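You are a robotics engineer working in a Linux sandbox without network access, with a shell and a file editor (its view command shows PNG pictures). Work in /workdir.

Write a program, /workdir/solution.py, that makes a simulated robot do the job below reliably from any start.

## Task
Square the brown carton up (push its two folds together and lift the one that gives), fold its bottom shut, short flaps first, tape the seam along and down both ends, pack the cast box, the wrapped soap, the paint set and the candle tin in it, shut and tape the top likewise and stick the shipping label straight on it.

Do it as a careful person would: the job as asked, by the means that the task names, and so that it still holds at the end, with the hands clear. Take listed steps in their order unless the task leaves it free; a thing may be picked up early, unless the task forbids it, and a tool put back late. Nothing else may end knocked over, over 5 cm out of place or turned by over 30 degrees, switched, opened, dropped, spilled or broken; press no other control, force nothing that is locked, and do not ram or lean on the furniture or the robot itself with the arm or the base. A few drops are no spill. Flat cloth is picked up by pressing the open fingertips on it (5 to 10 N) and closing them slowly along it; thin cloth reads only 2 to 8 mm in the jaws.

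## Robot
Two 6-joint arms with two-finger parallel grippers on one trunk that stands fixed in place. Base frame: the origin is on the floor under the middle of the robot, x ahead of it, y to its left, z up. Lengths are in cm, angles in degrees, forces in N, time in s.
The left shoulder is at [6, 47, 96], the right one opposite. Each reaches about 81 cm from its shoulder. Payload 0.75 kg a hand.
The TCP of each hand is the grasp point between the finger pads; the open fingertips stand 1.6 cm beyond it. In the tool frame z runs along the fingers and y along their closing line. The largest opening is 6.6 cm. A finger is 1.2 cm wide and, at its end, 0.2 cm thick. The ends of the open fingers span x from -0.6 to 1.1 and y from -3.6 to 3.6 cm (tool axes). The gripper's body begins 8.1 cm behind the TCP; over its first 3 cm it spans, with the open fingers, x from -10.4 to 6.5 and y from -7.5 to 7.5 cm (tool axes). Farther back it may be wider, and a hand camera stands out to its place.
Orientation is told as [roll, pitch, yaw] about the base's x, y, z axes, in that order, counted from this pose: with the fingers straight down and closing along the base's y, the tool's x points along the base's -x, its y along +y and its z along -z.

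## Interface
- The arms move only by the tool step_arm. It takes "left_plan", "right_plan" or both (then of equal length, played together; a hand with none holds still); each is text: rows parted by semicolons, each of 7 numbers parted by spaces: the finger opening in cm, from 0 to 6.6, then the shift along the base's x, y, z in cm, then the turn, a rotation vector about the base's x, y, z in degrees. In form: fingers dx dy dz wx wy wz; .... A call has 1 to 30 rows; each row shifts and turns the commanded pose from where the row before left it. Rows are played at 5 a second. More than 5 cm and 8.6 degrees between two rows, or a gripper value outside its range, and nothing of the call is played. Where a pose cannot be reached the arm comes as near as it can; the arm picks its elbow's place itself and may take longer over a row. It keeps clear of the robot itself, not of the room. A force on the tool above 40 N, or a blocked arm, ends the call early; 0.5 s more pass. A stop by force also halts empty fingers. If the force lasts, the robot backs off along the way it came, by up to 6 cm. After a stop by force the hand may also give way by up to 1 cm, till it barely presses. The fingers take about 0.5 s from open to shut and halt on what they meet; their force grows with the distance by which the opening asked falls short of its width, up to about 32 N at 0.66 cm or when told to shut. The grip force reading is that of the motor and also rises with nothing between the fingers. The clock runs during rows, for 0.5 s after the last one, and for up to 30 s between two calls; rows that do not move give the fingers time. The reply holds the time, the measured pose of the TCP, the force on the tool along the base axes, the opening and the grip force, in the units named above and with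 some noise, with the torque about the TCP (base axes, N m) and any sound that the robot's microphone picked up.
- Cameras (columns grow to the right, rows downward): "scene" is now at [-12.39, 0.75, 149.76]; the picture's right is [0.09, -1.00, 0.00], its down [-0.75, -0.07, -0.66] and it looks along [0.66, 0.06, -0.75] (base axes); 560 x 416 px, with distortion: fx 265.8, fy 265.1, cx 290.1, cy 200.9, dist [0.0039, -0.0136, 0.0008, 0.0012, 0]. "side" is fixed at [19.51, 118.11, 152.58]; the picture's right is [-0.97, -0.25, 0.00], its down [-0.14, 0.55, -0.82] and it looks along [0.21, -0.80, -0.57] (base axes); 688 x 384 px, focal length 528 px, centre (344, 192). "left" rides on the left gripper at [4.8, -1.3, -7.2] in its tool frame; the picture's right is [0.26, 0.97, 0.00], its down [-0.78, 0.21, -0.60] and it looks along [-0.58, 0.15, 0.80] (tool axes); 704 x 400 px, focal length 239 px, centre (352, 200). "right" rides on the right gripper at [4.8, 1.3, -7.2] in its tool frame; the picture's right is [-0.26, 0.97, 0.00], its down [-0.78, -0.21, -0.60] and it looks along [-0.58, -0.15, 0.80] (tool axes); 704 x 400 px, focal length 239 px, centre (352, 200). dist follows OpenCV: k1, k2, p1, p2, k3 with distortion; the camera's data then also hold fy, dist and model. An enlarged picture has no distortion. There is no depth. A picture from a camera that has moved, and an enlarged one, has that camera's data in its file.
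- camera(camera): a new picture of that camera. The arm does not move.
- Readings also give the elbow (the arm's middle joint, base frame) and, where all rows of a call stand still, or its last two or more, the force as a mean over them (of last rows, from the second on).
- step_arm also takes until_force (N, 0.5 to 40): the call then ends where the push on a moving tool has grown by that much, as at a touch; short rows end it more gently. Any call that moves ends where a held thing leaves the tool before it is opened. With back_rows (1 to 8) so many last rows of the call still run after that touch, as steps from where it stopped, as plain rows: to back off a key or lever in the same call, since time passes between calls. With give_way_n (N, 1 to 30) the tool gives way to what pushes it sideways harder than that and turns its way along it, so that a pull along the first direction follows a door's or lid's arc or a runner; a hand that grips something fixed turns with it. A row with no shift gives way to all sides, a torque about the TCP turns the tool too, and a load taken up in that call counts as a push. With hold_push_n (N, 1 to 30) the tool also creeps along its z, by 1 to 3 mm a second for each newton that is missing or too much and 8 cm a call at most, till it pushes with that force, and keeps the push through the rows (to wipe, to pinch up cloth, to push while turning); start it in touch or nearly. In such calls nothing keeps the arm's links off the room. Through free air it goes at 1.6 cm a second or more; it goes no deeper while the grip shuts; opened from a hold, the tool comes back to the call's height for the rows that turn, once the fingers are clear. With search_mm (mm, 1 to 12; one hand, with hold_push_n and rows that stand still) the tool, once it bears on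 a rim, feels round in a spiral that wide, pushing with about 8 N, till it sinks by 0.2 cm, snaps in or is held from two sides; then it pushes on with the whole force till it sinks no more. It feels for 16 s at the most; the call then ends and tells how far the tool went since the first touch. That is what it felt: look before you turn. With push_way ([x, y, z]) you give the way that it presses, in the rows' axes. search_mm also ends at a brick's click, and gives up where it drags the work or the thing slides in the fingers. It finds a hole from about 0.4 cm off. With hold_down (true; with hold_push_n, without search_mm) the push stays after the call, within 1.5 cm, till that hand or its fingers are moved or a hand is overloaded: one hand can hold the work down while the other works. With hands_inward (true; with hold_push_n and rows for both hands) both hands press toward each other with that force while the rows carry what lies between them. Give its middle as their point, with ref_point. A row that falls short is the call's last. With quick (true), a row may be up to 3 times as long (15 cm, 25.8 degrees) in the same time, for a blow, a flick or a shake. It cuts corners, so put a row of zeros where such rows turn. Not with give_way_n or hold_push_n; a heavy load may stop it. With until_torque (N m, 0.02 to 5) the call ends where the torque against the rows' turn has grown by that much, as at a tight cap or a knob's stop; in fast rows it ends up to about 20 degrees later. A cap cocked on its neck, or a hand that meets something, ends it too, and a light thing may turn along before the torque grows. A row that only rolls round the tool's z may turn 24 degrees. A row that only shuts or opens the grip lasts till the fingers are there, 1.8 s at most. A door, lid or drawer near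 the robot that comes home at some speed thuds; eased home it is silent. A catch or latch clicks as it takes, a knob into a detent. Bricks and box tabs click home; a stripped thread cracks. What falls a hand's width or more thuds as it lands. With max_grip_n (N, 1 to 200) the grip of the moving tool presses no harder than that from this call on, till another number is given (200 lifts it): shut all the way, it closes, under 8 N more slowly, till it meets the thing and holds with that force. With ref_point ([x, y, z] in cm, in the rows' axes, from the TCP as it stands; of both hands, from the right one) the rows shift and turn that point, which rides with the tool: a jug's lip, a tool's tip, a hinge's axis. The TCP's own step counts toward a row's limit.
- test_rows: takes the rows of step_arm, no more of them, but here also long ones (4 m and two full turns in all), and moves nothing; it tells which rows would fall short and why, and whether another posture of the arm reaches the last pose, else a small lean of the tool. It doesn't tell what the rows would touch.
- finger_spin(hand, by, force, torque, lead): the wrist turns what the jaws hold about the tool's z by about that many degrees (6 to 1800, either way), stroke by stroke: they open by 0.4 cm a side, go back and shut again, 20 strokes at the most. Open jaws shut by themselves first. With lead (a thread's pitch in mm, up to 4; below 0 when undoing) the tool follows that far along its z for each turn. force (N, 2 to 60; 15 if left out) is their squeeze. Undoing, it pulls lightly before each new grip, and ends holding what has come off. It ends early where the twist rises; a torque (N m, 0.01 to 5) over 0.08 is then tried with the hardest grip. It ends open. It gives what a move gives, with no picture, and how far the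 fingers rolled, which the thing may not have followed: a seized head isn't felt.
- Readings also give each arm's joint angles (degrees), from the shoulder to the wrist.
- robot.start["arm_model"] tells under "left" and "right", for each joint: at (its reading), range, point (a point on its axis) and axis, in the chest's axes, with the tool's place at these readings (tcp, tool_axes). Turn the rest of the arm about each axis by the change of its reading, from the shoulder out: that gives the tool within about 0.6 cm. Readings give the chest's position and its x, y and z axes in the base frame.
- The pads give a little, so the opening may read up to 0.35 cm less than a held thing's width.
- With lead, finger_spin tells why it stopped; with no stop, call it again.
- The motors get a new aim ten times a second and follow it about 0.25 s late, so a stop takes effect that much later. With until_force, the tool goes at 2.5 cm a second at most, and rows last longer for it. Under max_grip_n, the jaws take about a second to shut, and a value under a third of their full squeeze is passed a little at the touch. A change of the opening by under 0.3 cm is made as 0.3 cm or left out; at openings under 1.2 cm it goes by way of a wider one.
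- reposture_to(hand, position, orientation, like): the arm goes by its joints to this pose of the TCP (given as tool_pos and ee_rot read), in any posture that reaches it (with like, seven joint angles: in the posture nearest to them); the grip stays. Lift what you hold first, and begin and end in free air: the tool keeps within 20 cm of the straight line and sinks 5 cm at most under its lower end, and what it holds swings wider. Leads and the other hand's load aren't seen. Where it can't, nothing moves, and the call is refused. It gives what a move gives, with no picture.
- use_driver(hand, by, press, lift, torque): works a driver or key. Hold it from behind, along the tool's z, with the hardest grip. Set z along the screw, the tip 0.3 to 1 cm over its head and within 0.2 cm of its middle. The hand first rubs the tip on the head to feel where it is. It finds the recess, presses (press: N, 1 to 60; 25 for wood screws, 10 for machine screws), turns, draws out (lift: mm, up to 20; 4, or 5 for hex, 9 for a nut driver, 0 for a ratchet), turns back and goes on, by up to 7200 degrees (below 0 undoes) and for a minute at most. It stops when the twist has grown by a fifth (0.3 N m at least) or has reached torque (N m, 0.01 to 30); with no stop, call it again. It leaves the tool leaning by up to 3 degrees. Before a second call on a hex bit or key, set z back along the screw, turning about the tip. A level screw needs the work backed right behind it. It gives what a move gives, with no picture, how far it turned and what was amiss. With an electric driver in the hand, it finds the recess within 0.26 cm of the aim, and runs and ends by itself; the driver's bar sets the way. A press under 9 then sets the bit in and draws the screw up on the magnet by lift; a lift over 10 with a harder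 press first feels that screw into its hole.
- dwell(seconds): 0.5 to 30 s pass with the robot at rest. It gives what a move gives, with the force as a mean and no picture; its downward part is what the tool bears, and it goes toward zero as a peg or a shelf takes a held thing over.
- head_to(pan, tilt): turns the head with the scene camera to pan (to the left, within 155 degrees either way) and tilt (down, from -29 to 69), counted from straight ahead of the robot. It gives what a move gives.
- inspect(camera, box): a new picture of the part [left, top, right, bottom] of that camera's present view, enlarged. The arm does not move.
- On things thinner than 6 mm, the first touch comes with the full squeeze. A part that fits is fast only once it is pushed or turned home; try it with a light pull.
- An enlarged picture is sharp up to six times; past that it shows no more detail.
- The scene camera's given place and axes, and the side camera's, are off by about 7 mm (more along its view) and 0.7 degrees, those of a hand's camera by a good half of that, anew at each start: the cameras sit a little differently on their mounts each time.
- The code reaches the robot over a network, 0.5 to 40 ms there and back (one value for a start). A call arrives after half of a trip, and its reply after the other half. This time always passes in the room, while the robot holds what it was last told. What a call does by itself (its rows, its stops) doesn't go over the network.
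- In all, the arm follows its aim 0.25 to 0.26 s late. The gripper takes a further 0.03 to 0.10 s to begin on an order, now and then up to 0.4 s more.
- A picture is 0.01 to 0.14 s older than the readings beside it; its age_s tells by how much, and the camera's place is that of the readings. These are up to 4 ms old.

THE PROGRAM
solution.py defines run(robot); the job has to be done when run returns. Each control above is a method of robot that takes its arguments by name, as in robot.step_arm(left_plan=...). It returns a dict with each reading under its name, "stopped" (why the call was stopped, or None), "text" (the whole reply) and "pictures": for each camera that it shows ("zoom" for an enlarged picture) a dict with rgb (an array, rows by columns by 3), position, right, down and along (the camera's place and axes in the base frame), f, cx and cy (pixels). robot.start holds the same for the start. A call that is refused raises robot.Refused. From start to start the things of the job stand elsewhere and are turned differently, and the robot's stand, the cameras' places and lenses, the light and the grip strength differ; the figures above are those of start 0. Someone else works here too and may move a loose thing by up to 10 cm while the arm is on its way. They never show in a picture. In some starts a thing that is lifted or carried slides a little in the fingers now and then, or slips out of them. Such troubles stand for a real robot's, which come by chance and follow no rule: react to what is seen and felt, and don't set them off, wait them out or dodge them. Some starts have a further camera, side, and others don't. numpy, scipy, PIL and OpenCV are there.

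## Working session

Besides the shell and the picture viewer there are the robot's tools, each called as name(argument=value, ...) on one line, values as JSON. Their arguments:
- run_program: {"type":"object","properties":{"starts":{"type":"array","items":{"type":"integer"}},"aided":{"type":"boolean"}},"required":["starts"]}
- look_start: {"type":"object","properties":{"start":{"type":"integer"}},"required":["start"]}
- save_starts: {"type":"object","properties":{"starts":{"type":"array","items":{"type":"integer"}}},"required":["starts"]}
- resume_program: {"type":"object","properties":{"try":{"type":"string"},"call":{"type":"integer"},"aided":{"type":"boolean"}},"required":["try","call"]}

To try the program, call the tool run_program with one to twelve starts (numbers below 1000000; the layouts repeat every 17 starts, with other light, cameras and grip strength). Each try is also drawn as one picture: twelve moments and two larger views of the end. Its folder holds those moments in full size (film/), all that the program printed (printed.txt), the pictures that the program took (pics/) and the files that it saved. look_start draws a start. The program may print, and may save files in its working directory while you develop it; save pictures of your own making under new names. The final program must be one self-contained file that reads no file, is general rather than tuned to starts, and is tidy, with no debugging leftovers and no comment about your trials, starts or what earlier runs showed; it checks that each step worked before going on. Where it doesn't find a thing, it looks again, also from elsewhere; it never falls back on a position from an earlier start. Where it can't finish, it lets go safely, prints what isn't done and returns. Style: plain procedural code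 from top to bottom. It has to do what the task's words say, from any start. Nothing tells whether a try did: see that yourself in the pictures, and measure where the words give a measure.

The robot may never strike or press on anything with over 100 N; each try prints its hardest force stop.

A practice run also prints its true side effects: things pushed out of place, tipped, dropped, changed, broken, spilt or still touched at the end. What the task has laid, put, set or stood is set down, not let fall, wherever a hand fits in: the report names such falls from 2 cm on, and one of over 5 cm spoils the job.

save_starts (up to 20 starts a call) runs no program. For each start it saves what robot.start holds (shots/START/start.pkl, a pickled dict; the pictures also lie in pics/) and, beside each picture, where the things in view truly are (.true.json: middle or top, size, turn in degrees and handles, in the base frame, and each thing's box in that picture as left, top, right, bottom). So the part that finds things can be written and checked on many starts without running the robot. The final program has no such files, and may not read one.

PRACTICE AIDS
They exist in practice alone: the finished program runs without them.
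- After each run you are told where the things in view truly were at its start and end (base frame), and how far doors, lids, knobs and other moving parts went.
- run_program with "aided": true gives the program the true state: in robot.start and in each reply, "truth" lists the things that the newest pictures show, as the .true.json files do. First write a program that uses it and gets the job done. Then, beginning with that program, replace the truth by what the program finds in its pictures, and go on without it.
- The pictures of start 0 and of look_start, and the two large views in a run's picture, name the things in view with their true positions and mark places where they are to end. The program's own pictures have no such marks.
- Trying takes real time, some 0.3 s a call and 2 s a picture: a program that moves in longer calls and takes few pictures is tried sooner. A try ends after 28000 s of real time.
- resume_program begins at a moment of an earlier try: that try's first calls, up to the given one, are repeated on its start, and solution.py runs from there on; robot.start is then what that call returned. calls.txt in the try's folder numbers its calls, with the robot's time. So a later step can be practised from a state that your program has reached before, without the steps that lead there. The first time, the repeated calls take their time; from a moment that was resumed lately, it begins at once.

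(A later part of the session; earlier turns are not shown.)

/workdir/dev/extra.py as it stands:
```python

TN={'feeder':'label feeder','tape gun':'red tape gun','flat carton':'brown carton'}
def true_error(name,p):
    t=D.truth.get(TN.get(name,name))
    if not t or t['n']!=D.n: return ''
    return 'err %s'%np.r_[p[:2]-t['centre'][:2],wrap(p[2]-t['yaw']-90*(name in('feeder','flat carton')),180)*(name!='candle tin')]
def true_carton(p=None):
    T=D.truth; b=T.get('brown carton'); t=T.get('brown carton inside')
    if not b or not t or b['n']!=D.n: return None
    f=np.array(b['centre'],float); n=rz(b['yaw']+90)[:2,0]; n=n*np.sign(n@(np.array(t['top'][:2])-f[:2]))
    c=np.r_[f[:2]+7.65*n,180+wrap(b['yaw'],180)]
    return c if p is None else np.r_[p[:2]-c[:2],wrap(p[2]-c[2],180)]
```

```bash
cd /workdir && ls runs | tr '\n' ' ' | cut -c1-1500; echo; for r in 020 021 023 025; do echo "=== $r"; cat runs/${r}_start11/solution.py | cut -c1-220; done
```

```text
002_start5 003_start5 004_start5 005_start5 006_start5 007_start5 008_start5 009_start5 010_start5 011_start5 012_start11 013_start11 014_start5 015_start5 016_start5 017_start11 018_start11 019_start11 020_start11 021_start11 022_start11 023_start11 024_start11 025_start11 026_start11 027_start11 028_start11 029_start11 030_start11 031_start11 032_start11 033_start11 034_start11 035_start11 036_start11 037_start11 038_start11 039_start11 040_start11 041_start11 042_start11 043_start11 044_start11 045_start11 046_start11 047_start11 048_start11 049_start11 050_start11 051_start11 052_start11 053_start11 054_start11 055_start11 056_start11 057_start11 058_start11 059_start11 061_start104 061_start3 062_start104 062_start11 062_start13 062_start5 063_start104 063_start11 063_start114 063_start13 063_start3 064_start119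 064_start120 064_start121 064_start123 064_start124 064_start125 064_start126 064_start127 064_start128 064_start129 064_start133 064_start134 065_start136 065_start139 065_start141 065_start146 066_start136 066_start139 066_start141 066_start146 067_start141 068_start141 069_start141 070_start141 071_start141 072_start141 

=== 020
import sys; sys.path.insert(0,'/workdir/dev')
from lib import *
def run(robot):
    init(robot,('013_start11',42))
    try: main()
    finally: save()
def hands(P,a,el,d=11.1):
    R=lean(a,el); return dict(left=at(P+rz(a)@[0,d,0],R),right=at(P+rz(a)@[0,-d,0],R))
def main():
    C=np.array([37.6,9.2,81.85]); a=1; e0=36
    P=C+rz(a)@[-9.2,0,1.8]; back=-lean(a,e0)[:,2]
    go(left=([30,32,102],None),right=([30,-12,102],None),widths=dict(left=3.5,right=3.5))
    go(**hands(P+back*5+[0,0,10],a,e0)); go(**hands(P+back*5,a,e0))
    go(**hands(P,a,e0),cm=1); st('b')
    play({h:[g.cmd[h]]*2 for h in H},dict(left=0,right=0),max_grip_n=12)
    P1=np.array([35,0,97.5])
    W=[hands(P+(P1-P)*t+[0,0,7*np.sin(np.pi*t**0.8)],a,e0+88*t) for t in np.linspace(0.05,1,20)]
    push(**{h:[w[h] for w in W] for h in H},cm=1.5,deg=4); st('t',full=True); cam('scene'); carton()
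    push(**hands(P1-[0,0,2.2],a,e0+88),cm=0.5); st('dn'); carton()
    play({h:[g.cmd[h]]*2 for h in H},dict(left=3,right=3),max_grip_n=200)
    go(**hands(P1+[0,0,4],a,100),cm=1); look('e',P1-[0,0,9])
    c,yaw=cframe()
    Rc=rz(yaw+90); G=c+Rc@[-7.65,0,0]; G[2]=95.5
    go(left=([30,35,108],lean(0,70)),right=[(g.cmd['right'][0]+[0,0,3],None),at(G+[0,0,8],lean(yaw+90-90,90))]); st('pre',full=True)
    go(right=at(G,lean(yaw,90)),cm=1); grip('right',0,2); st('g',['right']); cam('scene'); carton()
    c1=np.array([39,-8,0.]); W=[]
    for t in np.linspace(0.05,1,20):
        A=yaw+90+t*(75-yaw-90); p=c+(c1-c)*t+rz(A)@[-7.65,0,0]; p[2]=95.6; W.append(at(p,lean(A-90,90)))
    push(right=W,cm=1,deg=4); st('yaw',['right'],1); carton()
    grip('right',3,2); by('right',[0,0,6]); look('y',[39,-8,88]); cframe()
=== 021
import sys; sys.path.insert(0,'/workdir/dev')
from lib import *
def run(robot):
    init(robot,('020_start11',65))
    try: main()
    finally: save()
def main():
    c=np.array([38.4,-8.3,0]); A=160; Rc=rz(A); W=lambda u,v,z:c+Rc@[u,v,z]
    RL=rv(Rc[:,1]*12)@lean(A+90,76); RR=rv(Rc[:,1]*-4)@lean(A-90,76)
    def hands(t,r,dz=0):
        u=11.1-r*np.sin(np.radians(t)); z=90.9+r*np.cos(np.radians(t))+dz
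        return dict(left=at(W(u,1.5,z),RL),right=at(W(-u,-1.5,z),RR))
    go(**hands(-30,6,6),widths=dict(left=0,right=0)); go(**hands(-30,6),cm=1); st('pre',full=True); cam('scene'); carton()
    t0=-30
    for T in (0,30,60,90,110,130,140):
        P=[hands(t,5.5 if t<60 else 5.5-(t-60)/80) for t in range(t0+10,T+1,10)]; t0=T
        push(**{h:[p[h] for p in P] for h in H},cm=0.7); st('t%d'%T); carton()
        if T in (60,130): look('f',W(0,0,92),16); cam('scene')
    go(**hands(90,4.5,11),cm=1); st('up'); look('e',W(0,0,92),16); cframe()
=== 023
import sys; sys.path.insert(0,'/workdir/dev')
from lib import *
def run(robot):
    init(robot,('021_start11',85))
    try: main()
    finally: save()
def main():
    c=np.array([38.2,-8.1,0]); A=160; Rc=rz(A); W=lambda u,v,z:c+Rc@[u,v,z]
    RL=lean(A+90,76); RR=lean(A-90,76)
    def hands(u,z): return dict(left=at(W(u,1.5,z),RL),right=at(W(-u,-1.5,z),RR))
    go(**hands(9.5,97),widths=dict(left=6.6,right=6.6)); cam('scene'); carton()
    go(**hands(9.0,90),cm=1); st('a'); carton()
    go(**hands(9.0,87.5),cm=1); st('b'); carton()
    for w,u in ((4.5,9.5),(3,10.2),(2,10.6),(1,10.7)):
        push(**hands(u,87.5),widths=dict(left=w,right=w),max_grip_n=20); call('dwell',seconds=0.5); st('w'); carton()
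    look('f',W(0,0,92),16)
    def release():
        push(**hands(9,87.5),widths=dict(left=6.6,right=6.6),cm=0.5); go(**hands(9,96),cm=1.5); cam('scene'); carton('rel')
    release(); call('dwell',seconds=10); carton('10s')
    go(**hands(9.0,87.5),cm=1); push(**hands(10.7,87.5),widths=dict(left=1,right=1),cm=0.5); carton(); call('dwell',seconds=10); carton(); release()
    look('e',W(0,0,92),16); cframe()
=== 025
import sys; sys.path.insert(0,'/workdir/dev')
from lib import *
def run(robot):
    init(robot,('023_start11',112))
    try: main()
    finally: save()
def main():
    c=np.array([38.2,-8.3,0]); A=158; Rc=rz(A); W=lambda u,v,z:c+Rc@[u,-v,z]   # v to the left
    RL=lean(A+90,45); RR=lean(A-90,45); Z=91.2
    def arc(t,r=6.0):
        s,k=np.sin(np.radians(t)),np.cos(np.radians(t)); o=0.2+0.85*abs(np.sin(np.radians(t-45)))
        return 7.65-r*s+o*k, Z+r*k+o*s
    def hands(t):
        v,z=arc(t); return dict(left=at(W(0,v,z),RL),right=at(W(0,-v,z),RR))
    go(left=at(W(9,1.5,101),g.cmd['left'][1]),right=at(W(-9,-1.5,101),g.cmd['right'][1]))
    go(left=[at(W(5,6,104),lean(A+90,60)),at(W(0,13,104),RL)],right=[at(W(-5,-6,104),lean(A-90,60)),at(W(0,-13,104),RR)],widths=dict(left=6.6,right=6.6))
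    go(**hands(-25),cm=1.5,max_grip_n=200); st('pre'); cam('scene'); carton()
    t0=-25
    for T in (15,45,75,95,105):
        P=[hands(t) for t in range(t0+10,T+1,10)]; t0=T
        push(**{h:[p[h] for p in P] for h in H},cm=0.7); st('t%d'%T); carton()
    look('f',W(0,0,92),16)
    by('right',[0,0,-0.3]); st('pr'); carton()
    push(left=[hands(t)['left'] for t in range(90,-1,-10)],cm=1); st('off'); cam('scene'); carton(); cframe()
    RH=lean(A+180,55); w=3.2
    go(left=[at(W(2,12,102),RL),at(W(7.5,7,102),RH)],widths=dict(left=w))
    def hold(t):
        v,z=arc(t); return at(W(7.5,v-w/2,z),RH)
    go(left=hold(10),cm=1); st('h',['left'],1); cam('scene'); carton()
    t0=10
    for T in (50,80,100,110):
        push(left=[hold(t) for t in range(t0+10,T+1,10)],cm=0.7); t0=T; st('t%d'%T); carton()
    look('h',W(0,0,92),16)
    go(right=at(W(0,-8,Z+7),RR),cm=1); st('off'); look('e',W(0,0,92),16); cframe()
```

View /workdir/start0/pics/000_scene.png

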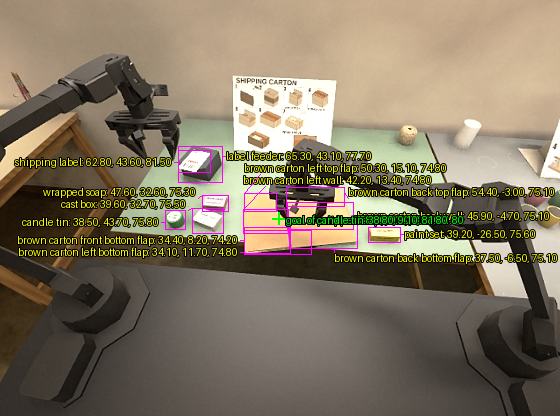

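```bash
cd /workdir && for r in 034 039 042 045; do echo "=== $r"; cat runs/${r}_start11/solution.py | grep -v '^import\|^from\|^def run\|^    try\|^    finally' | cut -c1-240; done; cat dev/tp.py; grep -n -A8 'def gunat\|def gunR\|^ROL' dev/lib.py | cut -c1-200
```

```text
=== 034
    init(robot,('025_start11',139))
def main():
    go(right=([40,-40,95],R0)); cam('scene'); thing('red tape gun')
    t=g.truth['red tape gun']; O=np.array(t['centre']); O[2]=74; Rg=rz(t['yaw']); R=Rg@rz(186)@R0
    P=O+Rg@[-5.0,-1.72,0]+[0.7,0,0]; log(ik('right',P+[0,0,12],R))
    go(right=[(P+[0,0,16],rz(t['yaw']-90)@R0),(P+[0,0,14],R)]); cam('right','Z'); go(right=(P+[0,0,2.0],R),cm=1); st('dn',['right'],1)
    zoom('side',P+[3,0,8],16,'a')
    grip('right',0,2,max_grip_n=200); by('right',[0,0,24],cm=1.5); g.Rrel=R.T@Rg@ry(40); gun('held'); log(vr(R.T@Rg@g.Rrel.T))
    zoom('side',P+[3,0,22],20,'b'); zoom('scene',P+[3,0,22],20,'b'); cam('right','Z')
=== 039
    init(robot,('034_start11',152))
def main():
    c=np.array([37.7,-8.7,0]); A=158; Rc=rz(A); W=lambda u,v,z:c+Rc@[u,-v,z]   # v to the left
    g.Rrel=(rz(180)@R0).T@ry(48); g.prel=-g.Rrel@np.array([-5.3,-1.72,-1.4])
    def G(u,z,l,t=0,d=0,v=0):
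        P=gunat(W(u,v,z),rz(A+d)@rx(t)@gunR(0,l)); q=ik('right',*P)
        if q is None or margin(q)<2 or q[2]<25: log('REACH',u,z,l,q)
        return P
    def rep(tag,pic=True):
        if pic: cam('scene')
        p,R=pose('right'); cc,Rg=gunpose(R@g.Rrel); kin=p+R@g.prel+R@g.Rrel@ROL
        log(g.n,tag,'true',(Rc.T@(cc+Rg@ROL-c)).round(1),'kin',(Rc.T@(kin-c)).round(1),'lean %.0f'%np.degrees(np.arcsin(-Rg[:,0]@Rc[:,0])),'axis',np.degrees(np.arcsin((Rc.T@Rg[:,2])[[0,2]])).round(0),'dR',vr((R@g.Rrel).T@Rg).round(0),'T',(R
    go(right=([38,-42,104],pose('right')[1])); swing('right',([38,-42,106],lean(20,80))); swing('right',G(-16,93,0)); rep('up')
    go(right=G(-14.5,86.5,-10),cm=1.5); rep('pre')
    push(right=G(-8.5,86.5,-10),cm=0.6); rep('in')
    push(right=G(-8.5,90,-10),cm=0.5); rep('rise')
    push(right=[G(-10,91.5,-10,-3),G(-11,92.6,-8,-8),G(-10,92.5,0,-12)],cm=0.5); rep('cor')
    push(right=[G(-8,91.6,5,-12)],cm=0.5); rep('top')
    push(right=[G(-4,91.6,10,-12)],cm=0.5); rep('top')
    by('left',[0,0,4],cm=1); go(left=at(W(4,14,98),lean(A+110,42)),widths=dict(left=6.6))
    push(right=[G(8.5,91.6,32,-12)],cm=0.8,deg=3); rep('roll')
    go(left=at(W(-3,5.3,94),lean(A+90,45)),cm=1.5); push(left=at(W(-3,5.3,90),lean(A+90,45)),cm=0.7)
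    push(right=[G(11,92,45,-10,5),G(12.5,92,55,-6,10)],cm=0.5,deg=3); rep('corner')
    push(right=[G(13,90,62,-2,15)],cm=0.5,deg=3); rep('corner')
    push(right=[G(10.5,90,65,0,15)],cm=0.4,deg=3); rep('in')
    for z in (88.5,87):
        push(right=[G(10.5,z,65,0,15)],cm=0.4,deg=3); rep('dn')
    push(right=[G(14,87,62,0,15),G(15,91,50,0,10)],cm=0.7,deg=3); rep('cut')
    push(right=[G(15,96,40)],cm=0.7,deg=3); rep('cut')
    go(right=[G(12,99,20),G(-3,99,0,0,0,-14)]); look('c',W(5,0,89),14)
=== 042
    init(robot,('039_start11',177))
def main():
    setup([37.7,-8.7,0],158); cam('right','Z')
    push(right=[G(13.5,92,75,5,10,2)],cm=0.5,deg=3); rep('corner'); cam('right','Z')
    for u in (11,9.5,8):
        push(right=[G(u,92,75,5,10,2.5)],cm=0.4,deg=3); rep('in')
    cam('right','Z')
    for z in (91,90,89):
        push(right=[G(8,z,75,5,10,2.7)],cm=0.4,deg=3); rep('dn')
    push(right=[G(14,89,72,0,10,2),G(15,92,50,0,10)],cm=0.7,deg=3); rep('cut')
    push(right=[G(15,97,40)],cm=0.7,deg=3); rep('cut'); cam('right','Z')
    go(right=[G(12,99,20),G(-3,99,0,0,0,-14)]); look('c',W(5,0,89),14)
=== 045
    init(robot,('042_start11',203))
def main():
    e=[e for e in g.hist if e['n']==144][-1]; P,R=[e for e in g.hist if e['n']==147][-1]['cmd']['right']
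    by('left',[0,0,6],cm=1.5)
    swing('right',([38,-42,106],lean(20,80))); swing('right',([38,-42,104],R)); gun('sw')
    go(right=(P+[0,0,16],R)); gun('16')
    for z in (12,8,4,1,0.2):
        push(right=(P+[0,0,z],R),cm=1); gun('dn')
    grip('right',6.6,2); by('right',[0,0,12],cm=1.5); cam('scene'); thing('red tape gun')
    go(right=[(P+[0,0,16],rz(-90)@R0),([35,-40,100],R0)][:0]+[(P+[0,0,18],R)]); swing('right',([35,-40,100],lean(60,60,180)))
    cam('scene'); c,yaw=cframe(); A=yaw+180; c=c[:2]; c1=np.array([37,-8]); A1=160
    def hand(h,phi,d=7.65,up=0,beta=40):
        t=phi/180; a=A+(A1-A)*t; n=rz(a-90)@[1,0,0]; s=1 if h=='left' else -1
        R=rv(-n*phi)@lean(a+90*s,beta*np.cos(np.radians(phi)),180)
        P=np.r_[c+(c1-c)*t,85.6-5.4*t+up+11*np.sin(np.radians(phi))**0.6]+s*n*d
        return at(P,R)
    both=lambda *a,**k:{h:hand(h,*a,**k) for h in H}
    swing('left',hand('left',0,13,16)); swing('right',hand('right',0,13,16))
    go(**both(0,11)); look('a',np.r_[c,86]); go(**both(0,8.5),cm=1); st('8.5')
    for d in (7.7,7.2,6.7):
        push(**both(0,d),cm=0.4); st('in'); 
    cam('scene'); carton()
    p0=0
    for p1 in (5,45,90,135,175,180):
        S=[both(p,6.7) for p in np.linspace(p0,p1,9)[1:]]; p0=p1
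        push(**{h:[s[h] for s in S] for h in H},cm=1.5,deg=5); st('p%d'%p1); look('f',np.r_[c,88]) if p1 in (90,180) else (cam('scene'),carton())
    push(**both(180,6.7,-0.6),cm=0.3); st('dn'); push(**both(180,10,-0.4),cm=0.6); go(**both(180,13,14)); look('e',np.r_[c,84]); cframe()
from lib import *
def setup(c,A,piv=48,gx=-5.3):
    g.c=np.array(c,float); g.A=A; g.Rc=rz(A); g.Rrel=(rz(180)@R0).T@ry(piv); g.prel=-g.Rrel@np.array([gx,-1.72,-1.4])
def W(u,v,z): return g.c+g.Rc@[u,-v,z]
def G(u,z,l,t=0,d=0,v=0):
    P=gunat(W(u,v,z),rz(g.A+d)@rx(t)@gunR(0,l)); q=ik('right',*P)
    if q is None or margin(q)<2 or q[2]<25: log('REACH',u,z,l,q)
    return P
def rep(tag,pic=True):
    Rc,c=g.Rc,g.c
    if pic: cam('scene')
    p,R=pose('right'); cc,Rg=gunpose(R@g.Rrel); kin=p+R@g.prel+R@g.Rrel@ROL
    log(g.n,tag,'true',(Rc.T@(cc+Rg@ROL-c)).round(1),'kin',(Rc.T@(kin-c)).round(1),'lean %.0f'%np.degrees(np.arcsin(-Rg[:,0]@Rc[:,0])),'axis',np.degrees(np.arcsin((Rc.T@Rg[:,2])[[0,2]])).round(0),'dR',vr((R@g.Rrel).T@Rg).round(0),'T',(Rc.T@g.r['right_torque']).round(2),'w',g.r['right_width'])
161:def gunR(az,lean):
162-    """gun travelling toward azimuth az, handle leaning forward by lean"""
163-    return rz(az)@ry(lean)@np.column_stack([[0,0,-1],[-1,0,0],[0,1,0]])
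164:def gunat(P,Rg):
165-    R=Rg@g.Rrel.T; return (np.array(P,float)-Rg@ROL-R@g.prel,R)
166-
167-# ---- motion layer v2: backlash compensation, re-anchoring in free air
168-PLAY=np.array([0.2,0.82,0.5,0,0,0])
169-def init(robot,state=None):
170-    g.robot=robot; g.r=robot.start; g.n=0; g.hist=[]; g.truth={}
171-    g.cmd={h:pose(h) for h in H}; g.aim=dict(g.cmd); g.lag={h:np.zeros(6) for h in H}; g.w={h:6.6 if g.r[h+'_width']>6.4 else 0. for h in H}; g.keep={}
172-    if state:
```

```bash
cd /workdir && for r in 050 051 052 058 059; do echo "=== $r"; cat runs/${r}_start11/solution.py | grep -v '^import\|^from\|^def run\|^    try\|^    finally' | cut -c1-240; done
```

```text
=== 050
    init(robot,('045_start11',234))
DG=34.6
def main():
    go(left=(pose('left')[0]+[0,3,14],None),right=(pose('right')[0]+[0,-3,14],None))
    g.w=dict(left=6.6,right=6.6)
    cam('scene'); c0,yaw=cframe(); c0=c0[:2]; A0=yaw+180
    ax=rz(-DG)@[1,0,0]; Z=84.3
    def both(c,z,A,ph,d,el):
        o={}
        for h,s in (('left',1),('right',-1)):
            M=rz(A)@rv(ax*ph); e=3.3+d; E=el if s>0 else min(el,45)
            o[h]=at(np.r_[c,z]+M@[s*(11.3-e*.707),-s*(7.85-e*.707),0],M@lean(45+90*s,E,0))
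        return o
    def s2(tag):
        cam('scene'); b=g.truth['brown carton']; n=tip('left')-tip('right'); L=np.linalg.norm(n); n/=L
        log(g.n,tag,'L %.1f'%L,'F',*['%.0f'%(force(h)@n) for h in H],b['centre'],b['yaw'],b['tilt'],q6(g.r,'left').round(0))
    def seq(S,**k): push(**{h:[s[h] for s in S] for h in H},**k)
    for h in H: swing(h,both(c0,100,A0,0,-3,60)[h])
    go(**both(c0,Z,A0,0,-2,60),cm=2); D=1.5
    push(**both(c0,Z,A0,0,D,60),cm=0.5); s2('in')
    cm=np.array([38,-8.]); Am=85+DG
    seq([both(c0,87,A0,0,D,60)]+[both(c0+(cm-c0)*t,87+8*t,A0+(Am-A0)*t,0,D,60-45*t**3) for t in np.linspace(0,1,11)[1:]],cm=1.5,deg=5); s2('up')
    for p in (90,180):
        seq([both(cm,95,Am,ph,D,15*np.cos(np.radians(ph))) for ph in np.linspace(p-90,p,13)[1:]],cm=1.5,deg=6); s2('p%d'%p)
    seq([both(cm,90,Am,180,D,-48),both(cm,74+91.4-Z+0.5,Am,180,D,-48)],cm=1,deg=4); s2('dn'); look('d',np.r_[cm,84],20)
    seq([both(cm,74+91.4-Z-0.3,Am,180,D,-48)],cm=0.4); s2('dn')
    seq([both(cm,74+91.4-Z,Am,180,-2,-48)],cm=0.6); go(**both(cm,98,Am,180,-5,-48)); s2('out'); look('e',np.r_[cm,84],20); cframe()
=== 051
    init(robot,('050_start11',260))
def main():
    c=np.array([38.68,-7.91,0]); A=223; setup(c,A)
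    log(g.truth['brown carton left top flap'])
    RP=lean(A+180,90)
    swing('right',at(W(0,-7.65,99),RP),widths=dict(right=3.5)); swing('left',at(W(0,4,99),lean(A+90,60)),widths=dict(left=0))
    go(right=at(W(0,-7.65,87.5),RP),cm=1); grip('right',0,2); st('g',['right'],1)
    RL=lean(A+90,60)
    def arc(t,r=5.5): return at(W(0,7.65+r*np.sin(np.radians(t)),83.75+r*np.cos(np.radians(t))),RL)
    go(left=at(W(0,4,89),RL),cm=1.5); cam('scene'); carton()
    t0=0
    for T in (40,80,100,120):
        push(left=[arc(t) for t in range(t0,T+1,10)],cm=0.8); t0=T; st('t%d'%T,['left']); carton()
    look('s',W(0,0,84),18)
    go(left=at(W(0,18,81),RL),cm=1); go(left=at(W(0,20,96),RL)); cam('scene'); carton()
    grip('right',3.5,2); by('right',[0,0,8]); go(right=([30,-38,102],None)); look('e',W(0,0,84),18); cframe()
    for n in ('cast box','wrapped soap','candle tin'):
        t=g.truth[n]; P=np.array(t['centre']); P[2]=t['foot_top_z'][1]; best=None
        for az in (t['yaw'],t['yaw']+180):
            R=lean(az,74,180); q=ik('left',*at(P,R)); log(n,az,q.round(0))
            if best is None or abs(q[5])<best[0]: best=abs(q[5]),R
        R=best[1]
        swing('left',at(P+[0,0,12],R),widths=dict(left=6.6)); cam('left',n[:4]+'H')
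        go(left=at(P+[0,0,1.2],R),cm=1.5); cam('left',n[:4]+'H'); zoom('side',P,8,'H'); st('hov',['left']); by('left',[0,0,14])
=== 052
    init(robot,('051_start11',282))
def main():
    c=np.array([38.48,-7.41,0]); A=222; setup(c,A)
    cam('scene')
    for n,h,u,base in (('cast box','left',-3.2,75.3),('wrapped soap','left',3.2,75.3),('candle tin','left',3.2,77.9),('paint set','right',-3.0,78.3)):
        t=g.truth[n]; P=np.array(t['centre']); P[2]=t['foot_top_z'][1]; Ht=P[2]-74; best=None; el=74 if h=='left' else 86
        for az in (t['yaw'],t['yaw']+180):
            R=lean(az,el,180); q=ik(h,*at(P,R))
            if best is None or abs(q[5])<best[0]: best=abs(q[5]),R
        R=best[1]; RD=lean(A+90,el,180); gz=Ht-1.8
        swing(h,at(P+[0,0,12],R),widths={h:6.6}); go(**{h:at(P+[0,0,1.2],R)},cm=2)
        go(**{h:at(P+[0,0,-1.8],R)},cm=0.5,until_force=14); st('dn',[h]); grip(h,0,2,max_grip_n=15)
        by(h,[0,0,22],cm=2.5); swing(h,at(W(0,0.5,96),RD)); cam(h,'H'); st('ov',[h],1)
        go(**{h:[at(W(0,0.5,base+gz+(4 if base<76 else 4.5 if h=='right' else 1.5)),RD),at(W(u,0.5,base+gz+(4 if base<76 else 4.5 if h=='right' else 1.5)),RD)]},cm=1.5)
        go(**{h:at(W(u,0.5,base+gz),RD)},cm=0.6); st('set',[h]); cam(h,'H'); thing(n); carton(); zoom('scene',W(0,0,82),16)
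        grip(h,min(6.6,g.r[h+'_width']+1.2),2,max_grip_n=200); by(h,[0,0,4],cm=1); go(**{h:at(W(0,0.5,98),RD)},cm=2); cam(h); thing(n); carton()
        if n=='candle tin': go(left=([30,28,104],None))
    go(right=([30,-30,104],None)); look('e',W(0,0,84),18); cframe()
=== 058
    init(robot)
def main():
    t=g.truth['shipping label']; C=np.array(t['centre']); az=t['yaw']+90; d=rz(az)@[1,0,0]; E=C-5.7*d
    zoom('scene',C,12,'a'); zoom('side',C,12,'a')
    R=lean(az,22,90); O=np.array([0.25,0,1.6])
    go(right=([30,-30,104],None)); swing('left',at(E-4*d+[0,0,12],R),widths=dict(left=3.5))
    go(left=at(E-3*d+[0,0,0.3],R),cm=1.5); cam('left','Z')
    go(left=at(E+1.5*d+[0,0,0.1],R),cm=0.7); st('in',['left'],1); zoom('side',E,8,'b'); zoom('scene',E,8,'b')
    grip('left',0,2); st('g',['left']); thing('shipping label')
    by('left',-2*d+[0,0,1],cm=0.5); cam('scene'); thing('shipping label'); thing('label feeder'); st('p',['left'])
    by('left',-8*d+[0,0,3],cm=0.7); zoom('side',E,12,'c'); thing('shipping label'); thing('label feeder'); st('p',['left'])
    by('left',-3*d+[0,0,12],cm=1.5); zoom('side',E+[-8,0,12],14,'d'); thing('shipping label'); cam('left','Z')
    R2=lean(-10,42,90)
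    go(left=at([32,6,95],R2)); zoom('side',[34,6,90],14,'e'); thing('shipping label'); zoom('scene',[34,6,90],14,'e'); st('h',['left'],1)
=== 059
    init(robot,('058_start11',20))
def main():
    az=-86; d=rz(az)@[1,0,0]; F=np.array([46.3,-11,75.3]); R=lean(az,42,90); L=9.9
    def P(a): return at(F-d*L*np.cos(np.radians(a))+[0,0,L*np.sin(np.radians(a))],R)
    go(left=(P(54)[0]+[0,0,4],R)); Z=F-5*d
    def lk(t): zoom('side',Z,9,t); zoom('scene',Z,9,t); thing('shipping label'); st(t,['left'])
    go(left=P(54),cm=1); lk('a')
    push(left=[P(a) for a in (45,35,25)],cm=0.7); lk('b')
    push(left=[P(a) for a in (18,12)],cm=0.7); lk('c')
    RR=lean(60,60); swing('right',at(F-2*d+[0,0,8],RR),widths=dict(right=3)); go(right=at(F-2*d+[0,0,1],RR)); push(right=at(F-2*d+[0,0,-0.8],RR),cm=0.4); st('pr',['right']); thing('shipping label')
    push(left=(g.cmd['left'][0]+[0,0,0.4],R),widths=dict(left=1.5)); call('dwell',seconds=0.5); by('left',-4*d,cm=0.5); lk('d')
    by('left',-3*d+[0,0,10]); by('right',[0,0,10],cm=1.5); go(right=([30,-30,104],None),left=([30,25,104],None)); lk('e')
```

```bash
cd /workdir && for d in runs/06[3456]_* runs/07*; do echo "$d $(stat -c %y $d/solution.py | cut -c12-19) $(ls -t $d/pics | tail -1 | xargs -I{} stat -c %y $d/pics/{} | cut -c12-19) $(stat -c %y $d/printed.txt | cut -c12-19) $(tail -1 $d/calls.txt | cut -c1-50) $(grep END $d/log.txt 2>/dev/null| cut -c1-40)"; done; cat runs/072_start141/log.txt | grep == ; cat dev/src/30_cal.py | head -84 | tail -45
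```

```text
runs/063_start104 14:03:03 00:00:00 14:03:03 31 31.9 s inspect  31 == END t=32 wall=51 kbf=0 lbf=0 kw=1
runs/063_start11 14:03:03 00:00:00 14:03:03 31 32.5 s inspect  31 == END t=32 wall=54 kbf=0 lbf=0 rbf=
runs/063_start114 14:03:03 00:00:00 14:03:03 31 32.1 s inspect  31 == END t=32 wall=53 kbf=0 kw=178 | [
runs/063_start13 14:03:03 00:00:00 14:03:04 31 32.5 s inspect  31 == END t=32 wall=52 kbf=0 ktf=0 kw=1
runs/063_start3 14:03:32 00:00:00 14:03:32 31 32.1 s inspect  31 == END t=32 wall=53 fbf=0 kbf=0 lbf=
runs/064_start119 14:17:25 00:00:00 14:17:25 30 35.2 s inspect  30 == END t=35 wall=49  | [42.9, 10.0, 
runs/064_start120 14:16:16 00:00:00 14:16:17 30 34.2 s inspect  30 == END t=34 wall=69 kbf=0 rbf=-0 rw=
runs/064_start121 14:16:16 00:00:00 14:16:17 30 35.4 s inspect  30 == END t=35 wall=69  | [36.4, 4.0, 7
runs/064_start123 14:17:26 00:00:00 14:17:27 30 34.7 s inspect  30 == END t=34 wall=49  | [40.8, 8.0, 7
runs/064_start124 14:16:50 00:00:00 14:16:50 30 34.9 s inspect  30 == END t=35 wall=62  | [35.5, -2.5, 
runs/064_start125 14:16:50 00:00:00 14:16:51 30 33.9 s inspect  30 == END t=34 wall=59  | [35.5, -2.5, 
runs/064_start126 14:16:51 00:00:00 14:16:52 30 33.7 s inspect  30 == END t=34 wall=62  | [31.8, -5.5, 
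runs/064_start127 14:16:51 00:00:00 14:16:51 30 34.6 s inspect  30 == END t=34 wall=63  | [36.1, -4.5, 
runs/064_start128 14:16:16 00:00:00 14:16:17 30 33.1 s inspect  30 == END t=33 wall=69  | [32.2, -0.5, 
runs/064_start129 14:17:26 00:00:00 14:17:27 30 34.0 s inspect  30 == END t=34 wall=50 kbf=0 ktf=0 kw=1
runs/064_start133 14:17:25 00:00:00 14:17:26 30 34.4 s inspect  30 == END t=34 wall=48  | [31.1, 1.4, 7
runs/064_start134 14:16:17 00:00:00 14:16:18 30 34.6 s inspect  30 == END t=34 wall=69 kbf=0 kw=178 | [
runs/065_start136 14:57:26 00:00:00 14:57:27 75 162.4 s inspect 
runs/065_start139 14:57:25 00:00:00 14:57:26 60 104.3 s step_arm 
runs/065_start141 14:57:26 00:00:00 14:57:26 76 152.6 s step_arm 
runs/065_start146 14:57:26 00:00:00 14:57:27 84 183.2 s step_arm 
runs/066_start136 15:09:29 00:00:00 15:09:30 121 285.3 s step_arm 
runs/066_start139 15:09:27 00:00:00 15:09:27 77 168.9 s step_arm 
runs/066_start141 15:09:27 00:00:00 15:09:27 87 177.7 s step_arm 
runs/066_start146 15:09:29 00:00:00 15:09:29 110 247.3 s step_arm 
runs/070_start141 15:33:37 00:00:00 15:33:38 68 134.4 s step_arm 
runs/071_start141 15:38:05 00:00:00 15:38:05 67 137.5 s step_arm 
runs/072_start141 15:43:30 00:00:00 15:43:31 61 130.8 s step_arm  61 == END t=131 wall=155  | (26.0,0.1,8
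 30 == 2 square  t=36 wall=0
 53 == 3 stand  t=104 wall=106
 61 == END t=131 wall=155  | (26.0,0.1,86.4) -90 90
    return forward(h, q + (errors[6:12] if h == "left" else errors[12:]))


def sight_fingers(shots, errors, groups, cm):
    sightings = []
    for h, q, picture in shots:
        picture, pose = corrected(picture, errors[:6]), arm_pose(errors, h, q)
        for sides in groups:
            shift = finger_shift(picture, pose, sides, cm)
            sightings += [(h, q, picture, side, project(picture, finger_end(pose, side))[0] + shift) for side in sides]
    return sightings


def fingertip_misses(errors, sightings):
    """How far (cm) each seen fingertip lies from where these joint and camera errors put it."""
    misses = []
    for h, q, picture, side, pixel in sightings:
        picture, end = corrected(picture, errors[:6]), finger_end(arm_pose(errors, h, q), side)
        misses.append((project(picture, end)[0] - pixel) * np.linalg.norm(end - picture["eye"]) / picture["f"])
    return np.array(misses)


def solve_errors(sightings, errors):
    usual = np.array([1, 0.7, 1, 0.7, 0.7, 0.7] + [1.2, 0.3, 0.5, 3, 1.5, 2] * 2)
    for scale in (0.6, 0.15):
        errors = least_squares(lambda e: np.r_[fingertip_misses(e, sightings).ravel(), 0.1 * e / usual],
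                               errors, loss="cauchy", f_scale=scale, ftol=1e-4).x
    return errors, np.linalg.norm(fingertip_misses(errors, sightings), axis=1)


def calibrate():
    """Show the fingertips to the head camera to learn how far joint readings and camera mount are off."""
    shots, errors = [], np.zeros(18)
    for point, heading, dip, roll in SHOW_POSES:
        travel(**{h: (np.array(point) * (1.0, s, 1), lean(s * heading, dip, s * roll)) for h, s in SIDE.items()})
        shots += [(h, read_joints(h), zoom(where(h)[0], 8.5)) for h in HANDS]
    for groups, cm in (([(1, -1)], 5), ([(1,), (-1,)], 1.2)):
        errors, misses = solve_errors(sight_fingers(shots, errors, groups, cm), errors)
    log('cal', errors, 'miss', np.median(misses).round(2), np.sort(misses)[-4:])  #dev
    if np.median(misses) > 0.3:
        raise Trouble("the fingertips are not seen well enough")
    S.camera_error, S.zero = errors[:6], {"left": errors[6:12], "right": errors[12:]}
    park()
```

```bash
cd /workdir && cat runs/023_start11/printed.txt | cut -c1-200 | tail -32; grep -n "136\|tube" runs/07[012]_start141/log.txt | cut -c1-200
```

```text
runs/070_start141/log.txt:2: 31   tube 2 err [ 0.82  0.14 -0.1 ] 0.97  | (35.5,-2.5,74.2) -90 0
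runs/070_start141/log.txt:5: 40   tube 10 err [0.98 0.1  1.17] 0.92  | (34.9,-2.4,74.2) -94 0
runs/070_start141/log.txt:10: 47 136 r e(0.0,0.0,0.0) F(2,1,-0) lw=73 rw=73 | (36.2,5.9,74.3) -91 1
runs/070_start141/log.txt:11: 51   tube 34 err [0.39 0.2  0.04] 0.97  | (35.5,6.7,74.2) -94 0
runs/070_start141/log.txt:14: 58   tube 34 err [0.21 0.03 0.53] 0.98  | (36.0,6.4,74.2) -93 0
runs/070_start141/log.txt:18: 65 136 r e(0.3,0.1,0.8) F(-6,-8,11) lw=135 rw=135 | (36.2,-3.0,74.2) -93 0
runs/071_start141/log.txt:2: 31   tube 2 err [ 0.82  0.14 -0.1 ] 0.97  | (35.5,-2.5,74.2) -90 0
runs/071_start141/log.txt:5: 40   tube 10 err [0.96 0.08 0.81] 0.93  | (34.9,-2.5,74.2) -93 0
runs/071_start141/log.txt:8: 48   tube 18 err [0.29 0.24 0.67] 0.99  | (36.5,-3.9,74.2) -89 0
runs/071_start141/log.txt:11: 56   tube 18 err [0.25 0.28 0.57] 0.97  | (38.2,-2.3,74.2) -81 0
runs/071_start141/log.txt:17: 63 136 r e(0.0,0.0,0.0) F(6,1,1) lw=38 rw=38 | (37.7,5.1,77.1) -76 15
runs/072_start141/log.txt:2: 31   tube 2 err [ 0.82  0.14 -0.1 ] 0.97  | (35.5,-2.5,74.2) -90 0
runs/072_start141/log.txt:6: 41   tube 34 err [ 0.12  0.04 -0.29] 0.96  | (35.0,-2.2,74.2) -88 0
runs/072_start141/log.txt:10: 48 136 r e(0.4,0.1,0.7) F(-4,-7,11) lw=135 rw=135 | (35.5,-2.5,74.2) -87 0
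runs/072_start141/log.txt:11: 53   tube 82 err [ 0.58 -0.1   0.94] 0.95  | (35.4,-3.0,74.2) -87 0
```

```bash
cd /workdir && ls runs/023_start11 runs/021_start11 | head -30; for r in 021 022 023 024 025; do echo == $r; cat runs/${r}_start11/log.txt 2>/dev/null | grep -v "^ *[0-9]* *w \|pre\|^ *[0-9]* *[ab] " | cut -c1-150 | tail -16; done
```

```text
runs/021_start11:
calls.txt
film
film.png
hist.pkl
log.txt
my
pics
printed.txt
solution.py

runs/023_start11:
calls.txt
film
film.png
hist.pkl
log.txt
my
pics
printed.txt
solution.py
== 021
 76 t90      r tip [44.3 -9.4 91.2] err [-0.2 -0.5  0.3] F [4. 1. 6.] w 0.0
 76          fbf=-1 kbf=-1 lbf=88 rbf=86 ltf=-0 rtf=0 kw=88 lw=92 rw=92 | body ([35.1, -15.4, 86.4], -19.0, 90)
 77 t110     l tip [31.6 -7.2 89.1] err [-0.1  0.2 -0.1] F [  6. -10.   3.] w 0.0
 77 t110     r tip [44.5 -9.3 89.7] err [-0.6 -0.2  0.4] F [1. 2. 6.] w 0.0
 77          fbf=-1 kbf=-1 lbf=110 rbf=107 ltf=-0 rtf=0 kw=88 lw=92 rw=92 | body ([35.1, -15.2, 86.4], -19.0, 90)
 78 t130     l tip [30.9 -6.7 87.6] err [ 0.1  0.4 -0.4] F [  7. -11.   2.] w 0.0
 78 t130     r tip [45.1 -9.4 88.2] err [-0.9  0.1  0.3] F [-9. -4.  3.] w 0.0
 78          fbf=-1 kbf=-1 lbf=128 rbf=129 ltf=-0 rtf=0 kw=88 lw=92 rw=92 | body ([35.2, -15.1, 86.4], -20.0, 90)
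 80 f        fbf=-1 kbf=-1 lbf=129 rbf=129 ltf=-0 rtf=0 kw=88 lw=92 rw=92 | body ([35.2, -15.1, 86.4], -20.0, 90)
 82 t140     l tip [30.4 -6.4 87. ] err [ 0.2  0.5 -0.5] F [  7. -11.   1.] w 0.0
 82 t140     r tip [45.7 -9.6 87.6] err [-0.9  0.1  0.1] F [-10.  -5.   2.] w 0.0
 82          fbf=-1 kbf=-1 lbf=137 rbf=140 ltf=-0 rtf=0 kw=88 lw=92 rw=92 | body ([35.2, -15.1, 86.4], -20.0, 90)
 83 up       l tip [ 31.5  -8.1 102.1] err [-0.2 -0.6  0.2] F [-6. 11. -4.] w 0.0
 83 up       r tip [ 45.8  -9.2 101.6] err [ 0.7 -0.1 -0.3] F [-9. -7. -5.] w 0.0
 85 e        fbf=-1 kbf=-1 lbf=72 rbf=73 ltf=-0 rtf=0 kw=90 lw=90 rw=90 | body ([35.0, -15.2, 86.4], -20.0, 90)
   frame [37.62 -8.01 86.4 ] -20.0 90
== 022
   ! 103 stopped in row 14 (left hand): the arm was blocked (hand on something outside);  
   ! 104 stopped in row 14 (left hand): the arm was blocked (hand on something outside);  
104 sl       l tip [42.9  0.4 92.7] err [0. 0. 0.] F [ 3.  0. -0.] w 0.0
104 sl       r tip [ 31.9 -10.9  90.9] err [ 0.1 -0.8 -0.7] F [-1. -2.  5.] w 6.54
104          fbf=2 kbf=4 lbf=71 rbf=73 ftf=0 ktf=1 kw=91 lw=89 rw=89 | body ([35.1, -12.2, 86.4], -30.0, 90)
105 pr       l tip [42.7  0.7 91.3] err [-0.1  0.2  0. ] F [2. 1. 2.] w 0.0
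105 pr       r tip [ 31.9 -10.9  90.8] err [ 0.1 -0.8 -0.7] F [-2. -2.  2.] w 6.54
105          fbf=2 kbf=3 lbf=71 rbf=73 ftf=0 ktf=1 kw=92 lw=88 rw=88 | body ([35.1, -12.2, 86.4], -30.0, 90)
106 off      l tip [42.6  0.6 91.2] err [-0.2  0.2 -0.1] F [2. 0. 2.] w 0.0
106 off      r tip [ 29.5 -15.  100.3] err [0.3 0.4 0.8] F [-0.  0. -4.] w 6.54
108 e        fbf=2 kbf=2 lbf=71 rbf=73 ktf=1 ltf=-0 kw=92 lw=88 rw=88 | body ([35.0, -12.3, 86.4], -30.0, 90)
   frame [38.83 -5.67 86.4 ] -30.0 90
110 red tape gun ([44.0, -37.9, 76.9], 16.0, 0, [[35.5, -42.1, 76.9]], [74.0, 79.8], 'age 0.0')
112 dn       r tip [ 39.  -41.1  74.7] err [-0.2  0.1 -0. ] F [1. 0. 2.] w 6.54
115 held    roller [ 56.7 -39.6  85.9] gx [ 0.77  0.21 -0.6 ] rel [ 1. 36.  1.] [-6.3 -1.8 -0.5] err [ 0.2  0.2 -0.8] F [ 0.  0. -9.] T [-0.15  0.17  
115          fbf=2 kbf=2 lbf=71 rbf=73 ktf=1 kw=92 lw=88 rw=88 | body ([35.0, -12.4, 86.4], -30.0, 90)
== 023
 88          fbf=-1 kbf=-1 lbf=99 rbf=92 ltf=-0 rtf=0 kw=90 lw=90 rw=90 | body ([35.0, -15.2, 86.4], -20.0, 90)
 89          fbf=-1 kbf=-1 lbf=113 rbf=124 ltf=-0 rtf=0 kw=90 lw=90 rw=90 | body ([35.0, -15.2, 86.4], -20.0, 90)
 91          fbf=-1 kbf=-1 lbf=130 rbf=132 ltf=-0 rtf=0 kw=91 lw=89 rw=89 | body ([35.1, -15.2, 86.4], -20.0, 90)
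 93          fbf=-1 kbf=-1 lbf=142 rbf=142 ltf=-0 rtf=0 kw=92 lw=88 rw=88 | body ([35.4, -15.2, 86.4], -20.0, 90)
   ! 94 stopped in row 1 (right hand): the held thing left the tool; the commanded pose  
 95          fbf=-1 kbf=-1 lbf=150 rbf=155 ltf=-0 rtf=0 kw=91 lw=89 rw=89 | body ([35.4, -15.2, 86.4], -20.0, 90)
   ! 96 stopped in row 1 (right hand): the held thing left the tool; the commanded pose  
 97          fbf=-1 kbf=-1 lbf=167 rbf=164 ltf=-0 rtf=0 kw=90 lw=90 rw=90 | body ([35.4, -15.3, 86.4], -20.0, 90)
100 f        fbf=-1 kbf=-1 lbf=167 rbf=164 ltf=-0 rtf=0 kw=90 lw=90 rw=90 | body ([35.4, -15.3, 86.4], -20.0, 90)
103 rel      fbf=-1 kbf=-1 lbf=96 rbf=97 ltf=-0 rtf=0 kw=90 lw=90 rw=90 | body ([35.4, -15.3, 86.4], -21.0, 90)
104 10s      fbf=-1 kbf=-1 lbf=96 rbf=97 ltf=-0 rtf=0 kw=90 lw=90 rw=90 | body ([35.4, -15.3, 86.4], -21.0, 90)
106          fbf=-1 kbf=-1 lbf=152 rbf=145 ltf=-0 rtf=0 kw=94 lw=86 rw=86 | body ([34.6, -14.8, 86.4], -22.0, 90)
107          fbf=-1 kbf=-1 lbf=170 rbf=168 ltf=-0 rtf=0 kw=90 lw=90 rw=90 | body ([35.1, -15.3, 86.5], -22.0, 90)
110 rel      fbf=-1 kbf=-1 lbf=102 rbf=101 ltf=-0 rtf=0 kw=90 lw=90 rw=90 | body ([35.1, -15.3, 86.4], -22.0, 90)
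112 e        fbf=-1 kbf=-1 lbf=102 rbf=101 ltf=-0 rtf=0 kw=90 lw=90 rw=90 | body ([35.1, -15.3, 86.4], -22.0, 90)
   frame [37.97 -8.21 86.4 ] -22.0 90
== 024
130 pr       r tip [31.4 -9.2 92.1] err [-0.1  0.2  0.8] F [1. 3. 8.] w 6.58
130          fbf=84 kbf=52 lbf=102 rbf=101 ftf=8 ltf=-0 kw=91 lw=89 rw=89 | body ([34.3, -15.7, 86.3], -25.0, 90)
132 sl       l tip [32.6 -7.3 93.4] err [0.5 0.6 0.8] F [-1. 12.  5.] w 0.0
132 sl       r tip [31.6 -9.7 91.5] err [ 0.1 -0.3  0.2] F [-0. -2.  6.] w 6.58
132          fbf=91 kbf=63 lbf=102 rbf=101 ftf=18 ltf=-0 kw=93 lw=87 rw=87 | body ([33.7, -18.5, 86.0], -22.0, 88)
133 pr       l tip [31.8 -7.6 92.2] err [-0.3  0.3  1.1] F [1. 1. 8.] w 0.0
133 pr       r tip [31.6 -9.7 91.4] err [ 0.1 -0.3  0.1] F [ 2. -0.  5.] w 6.61
133          fbf=91 kbf=77 lbf=102 rbf=101 ftf=18 ltf=0 kw=92 lw=88 rw=88 | body ([33.7, -18.5, 86.0], -22.0, 88)
134 off      l tip [31.7 -7.7 92. ] err [-0.4  0.3  0.9] F [2. 1. 6.] w 0.0
134 off      r tip [ 29.  -15.   99.3] err [-0.1  0.3 -0.2] F [ 3.  4. -1.] w 6.58
136 e        fbf=50 kbf=82 lbf=102 rbf=101 ktf=1 ltf=0 kw=93 lw=87 rw=87 | body ([33.8, -18.0, 86.2], -21.0, 89)
   frame [ 36.54 -10.86  86.2 ] -21.0 89
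138 red tape gun ([44.0, -37.9, 76.9], 16.0, 0, [[35.5, -42.1, 76.9]], [74.0, 79.8], 'age 24.6')
140 dn       r tip [ 39.1 -41.1  74.6] err [-0.1  0.2 -0.1] F [ 2. -0.  3.] w 6.58
143 held    roller [ 56.6 -39.6  85.8] gx [ 0.77  0.22 -0.59] rel [-4. 36.  2.] [-6.2 -1.8 -0.5] err [ 0.3  0.2 -0.8] F [ 1. -0. -8.] T [-0.18  0.13  
143          fbf=50 kbf=85 lbf=102 rbf=101 ktf=1 ltf=0 kw=93 lw=87 | body ([33.9, -18.0, 86.3], -21.0, 90)
== 025
131 t50      r tip [37.5 -9.5 91.6] err [-0.1  0.2  1.3] F [ 1.  1. 16.] w 6.58
131          fbf=91 kbf=51 lbf=102 rbf=102 ftf=2 rtf=0 kw=90 lw=90 rw=90 | body ([35.1, -15.4, 86.4], -22.0, 90)
132 t80      l tip [31.6 -4.9 93.3] err [0.2 0.4 0.4] F [-1.  8.  3.] w 3.22
132 t80      r tip [37.5 -9.5 91.6] err [-0.1  0.2  1.3] F [ 0.  0. 15.] w 6.58
132          fbf=91 kbf=76 lbf=102 rbf=102 ftf=3 ltf=-0 kw=90 lw=90 rw=90 | body ([35.0, -15.4, 86.4], -22.0, 90)
133 t100     l tip [31.4 -5.3 92. ] err [0.1 0.2 0.9] F [-0. -1. 11.] w 3.22
133 t100     r tip [37.5 -9.5 91.6] err [-0.1  0.2  1.3] F [ 2.  1. 13.] w 6.58
133          fbf=91 kbf=91 lbf=102 rbf=102 ftf=4 ltf=-0 kw=90 lw=90 rw=90 | body ([35.0, -15.7, 86.4], -22.0, 90)
134 t110     l tip [31.3 -5.4 92. ] err [0.  0.  1.9] F [-3. -0. 17.] w 3.22
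134 t110     r tip [37.5 -9.6 91.5] err [-0.1  0.2  1.2] F [ 1. -0. 13.] w 6.58
134          fbf=91 kbf=91 lbf=105 rbf=105 ftf=6 ltf=-0 kw=90 lw=90 rw=90 | body ([34.9, -15.8, 86.4], -22.0, 90)
136 h        fbf=91 kbf=91 lbf=106 rbf=106 ftf=6 ltf=-0 kw=90 lw=90 rw=90 | body ([34.9, -15.8, 86.4], -22.0, 90)
137 off      l tip [31.3 -5.4 92. ] err [0.  0.  1.9] F [-3.  2. 20.] w 3.22
137 off      r tip [ 35.1 -16.1  96.6] err [-0.1 -0.3 -1.5] F [ 5.  3. -1.] w 6.58
139 e        fbf=90 kbf=91 lbf=107 rbf=108 ktf=-4 ltf=-0 kw=90 lw=90 rw=90 | body ([34.9, -15.8, 86.4], -22.0, 90)
   frame [37.77 -8.71 86.4 ] -22.0 90
```

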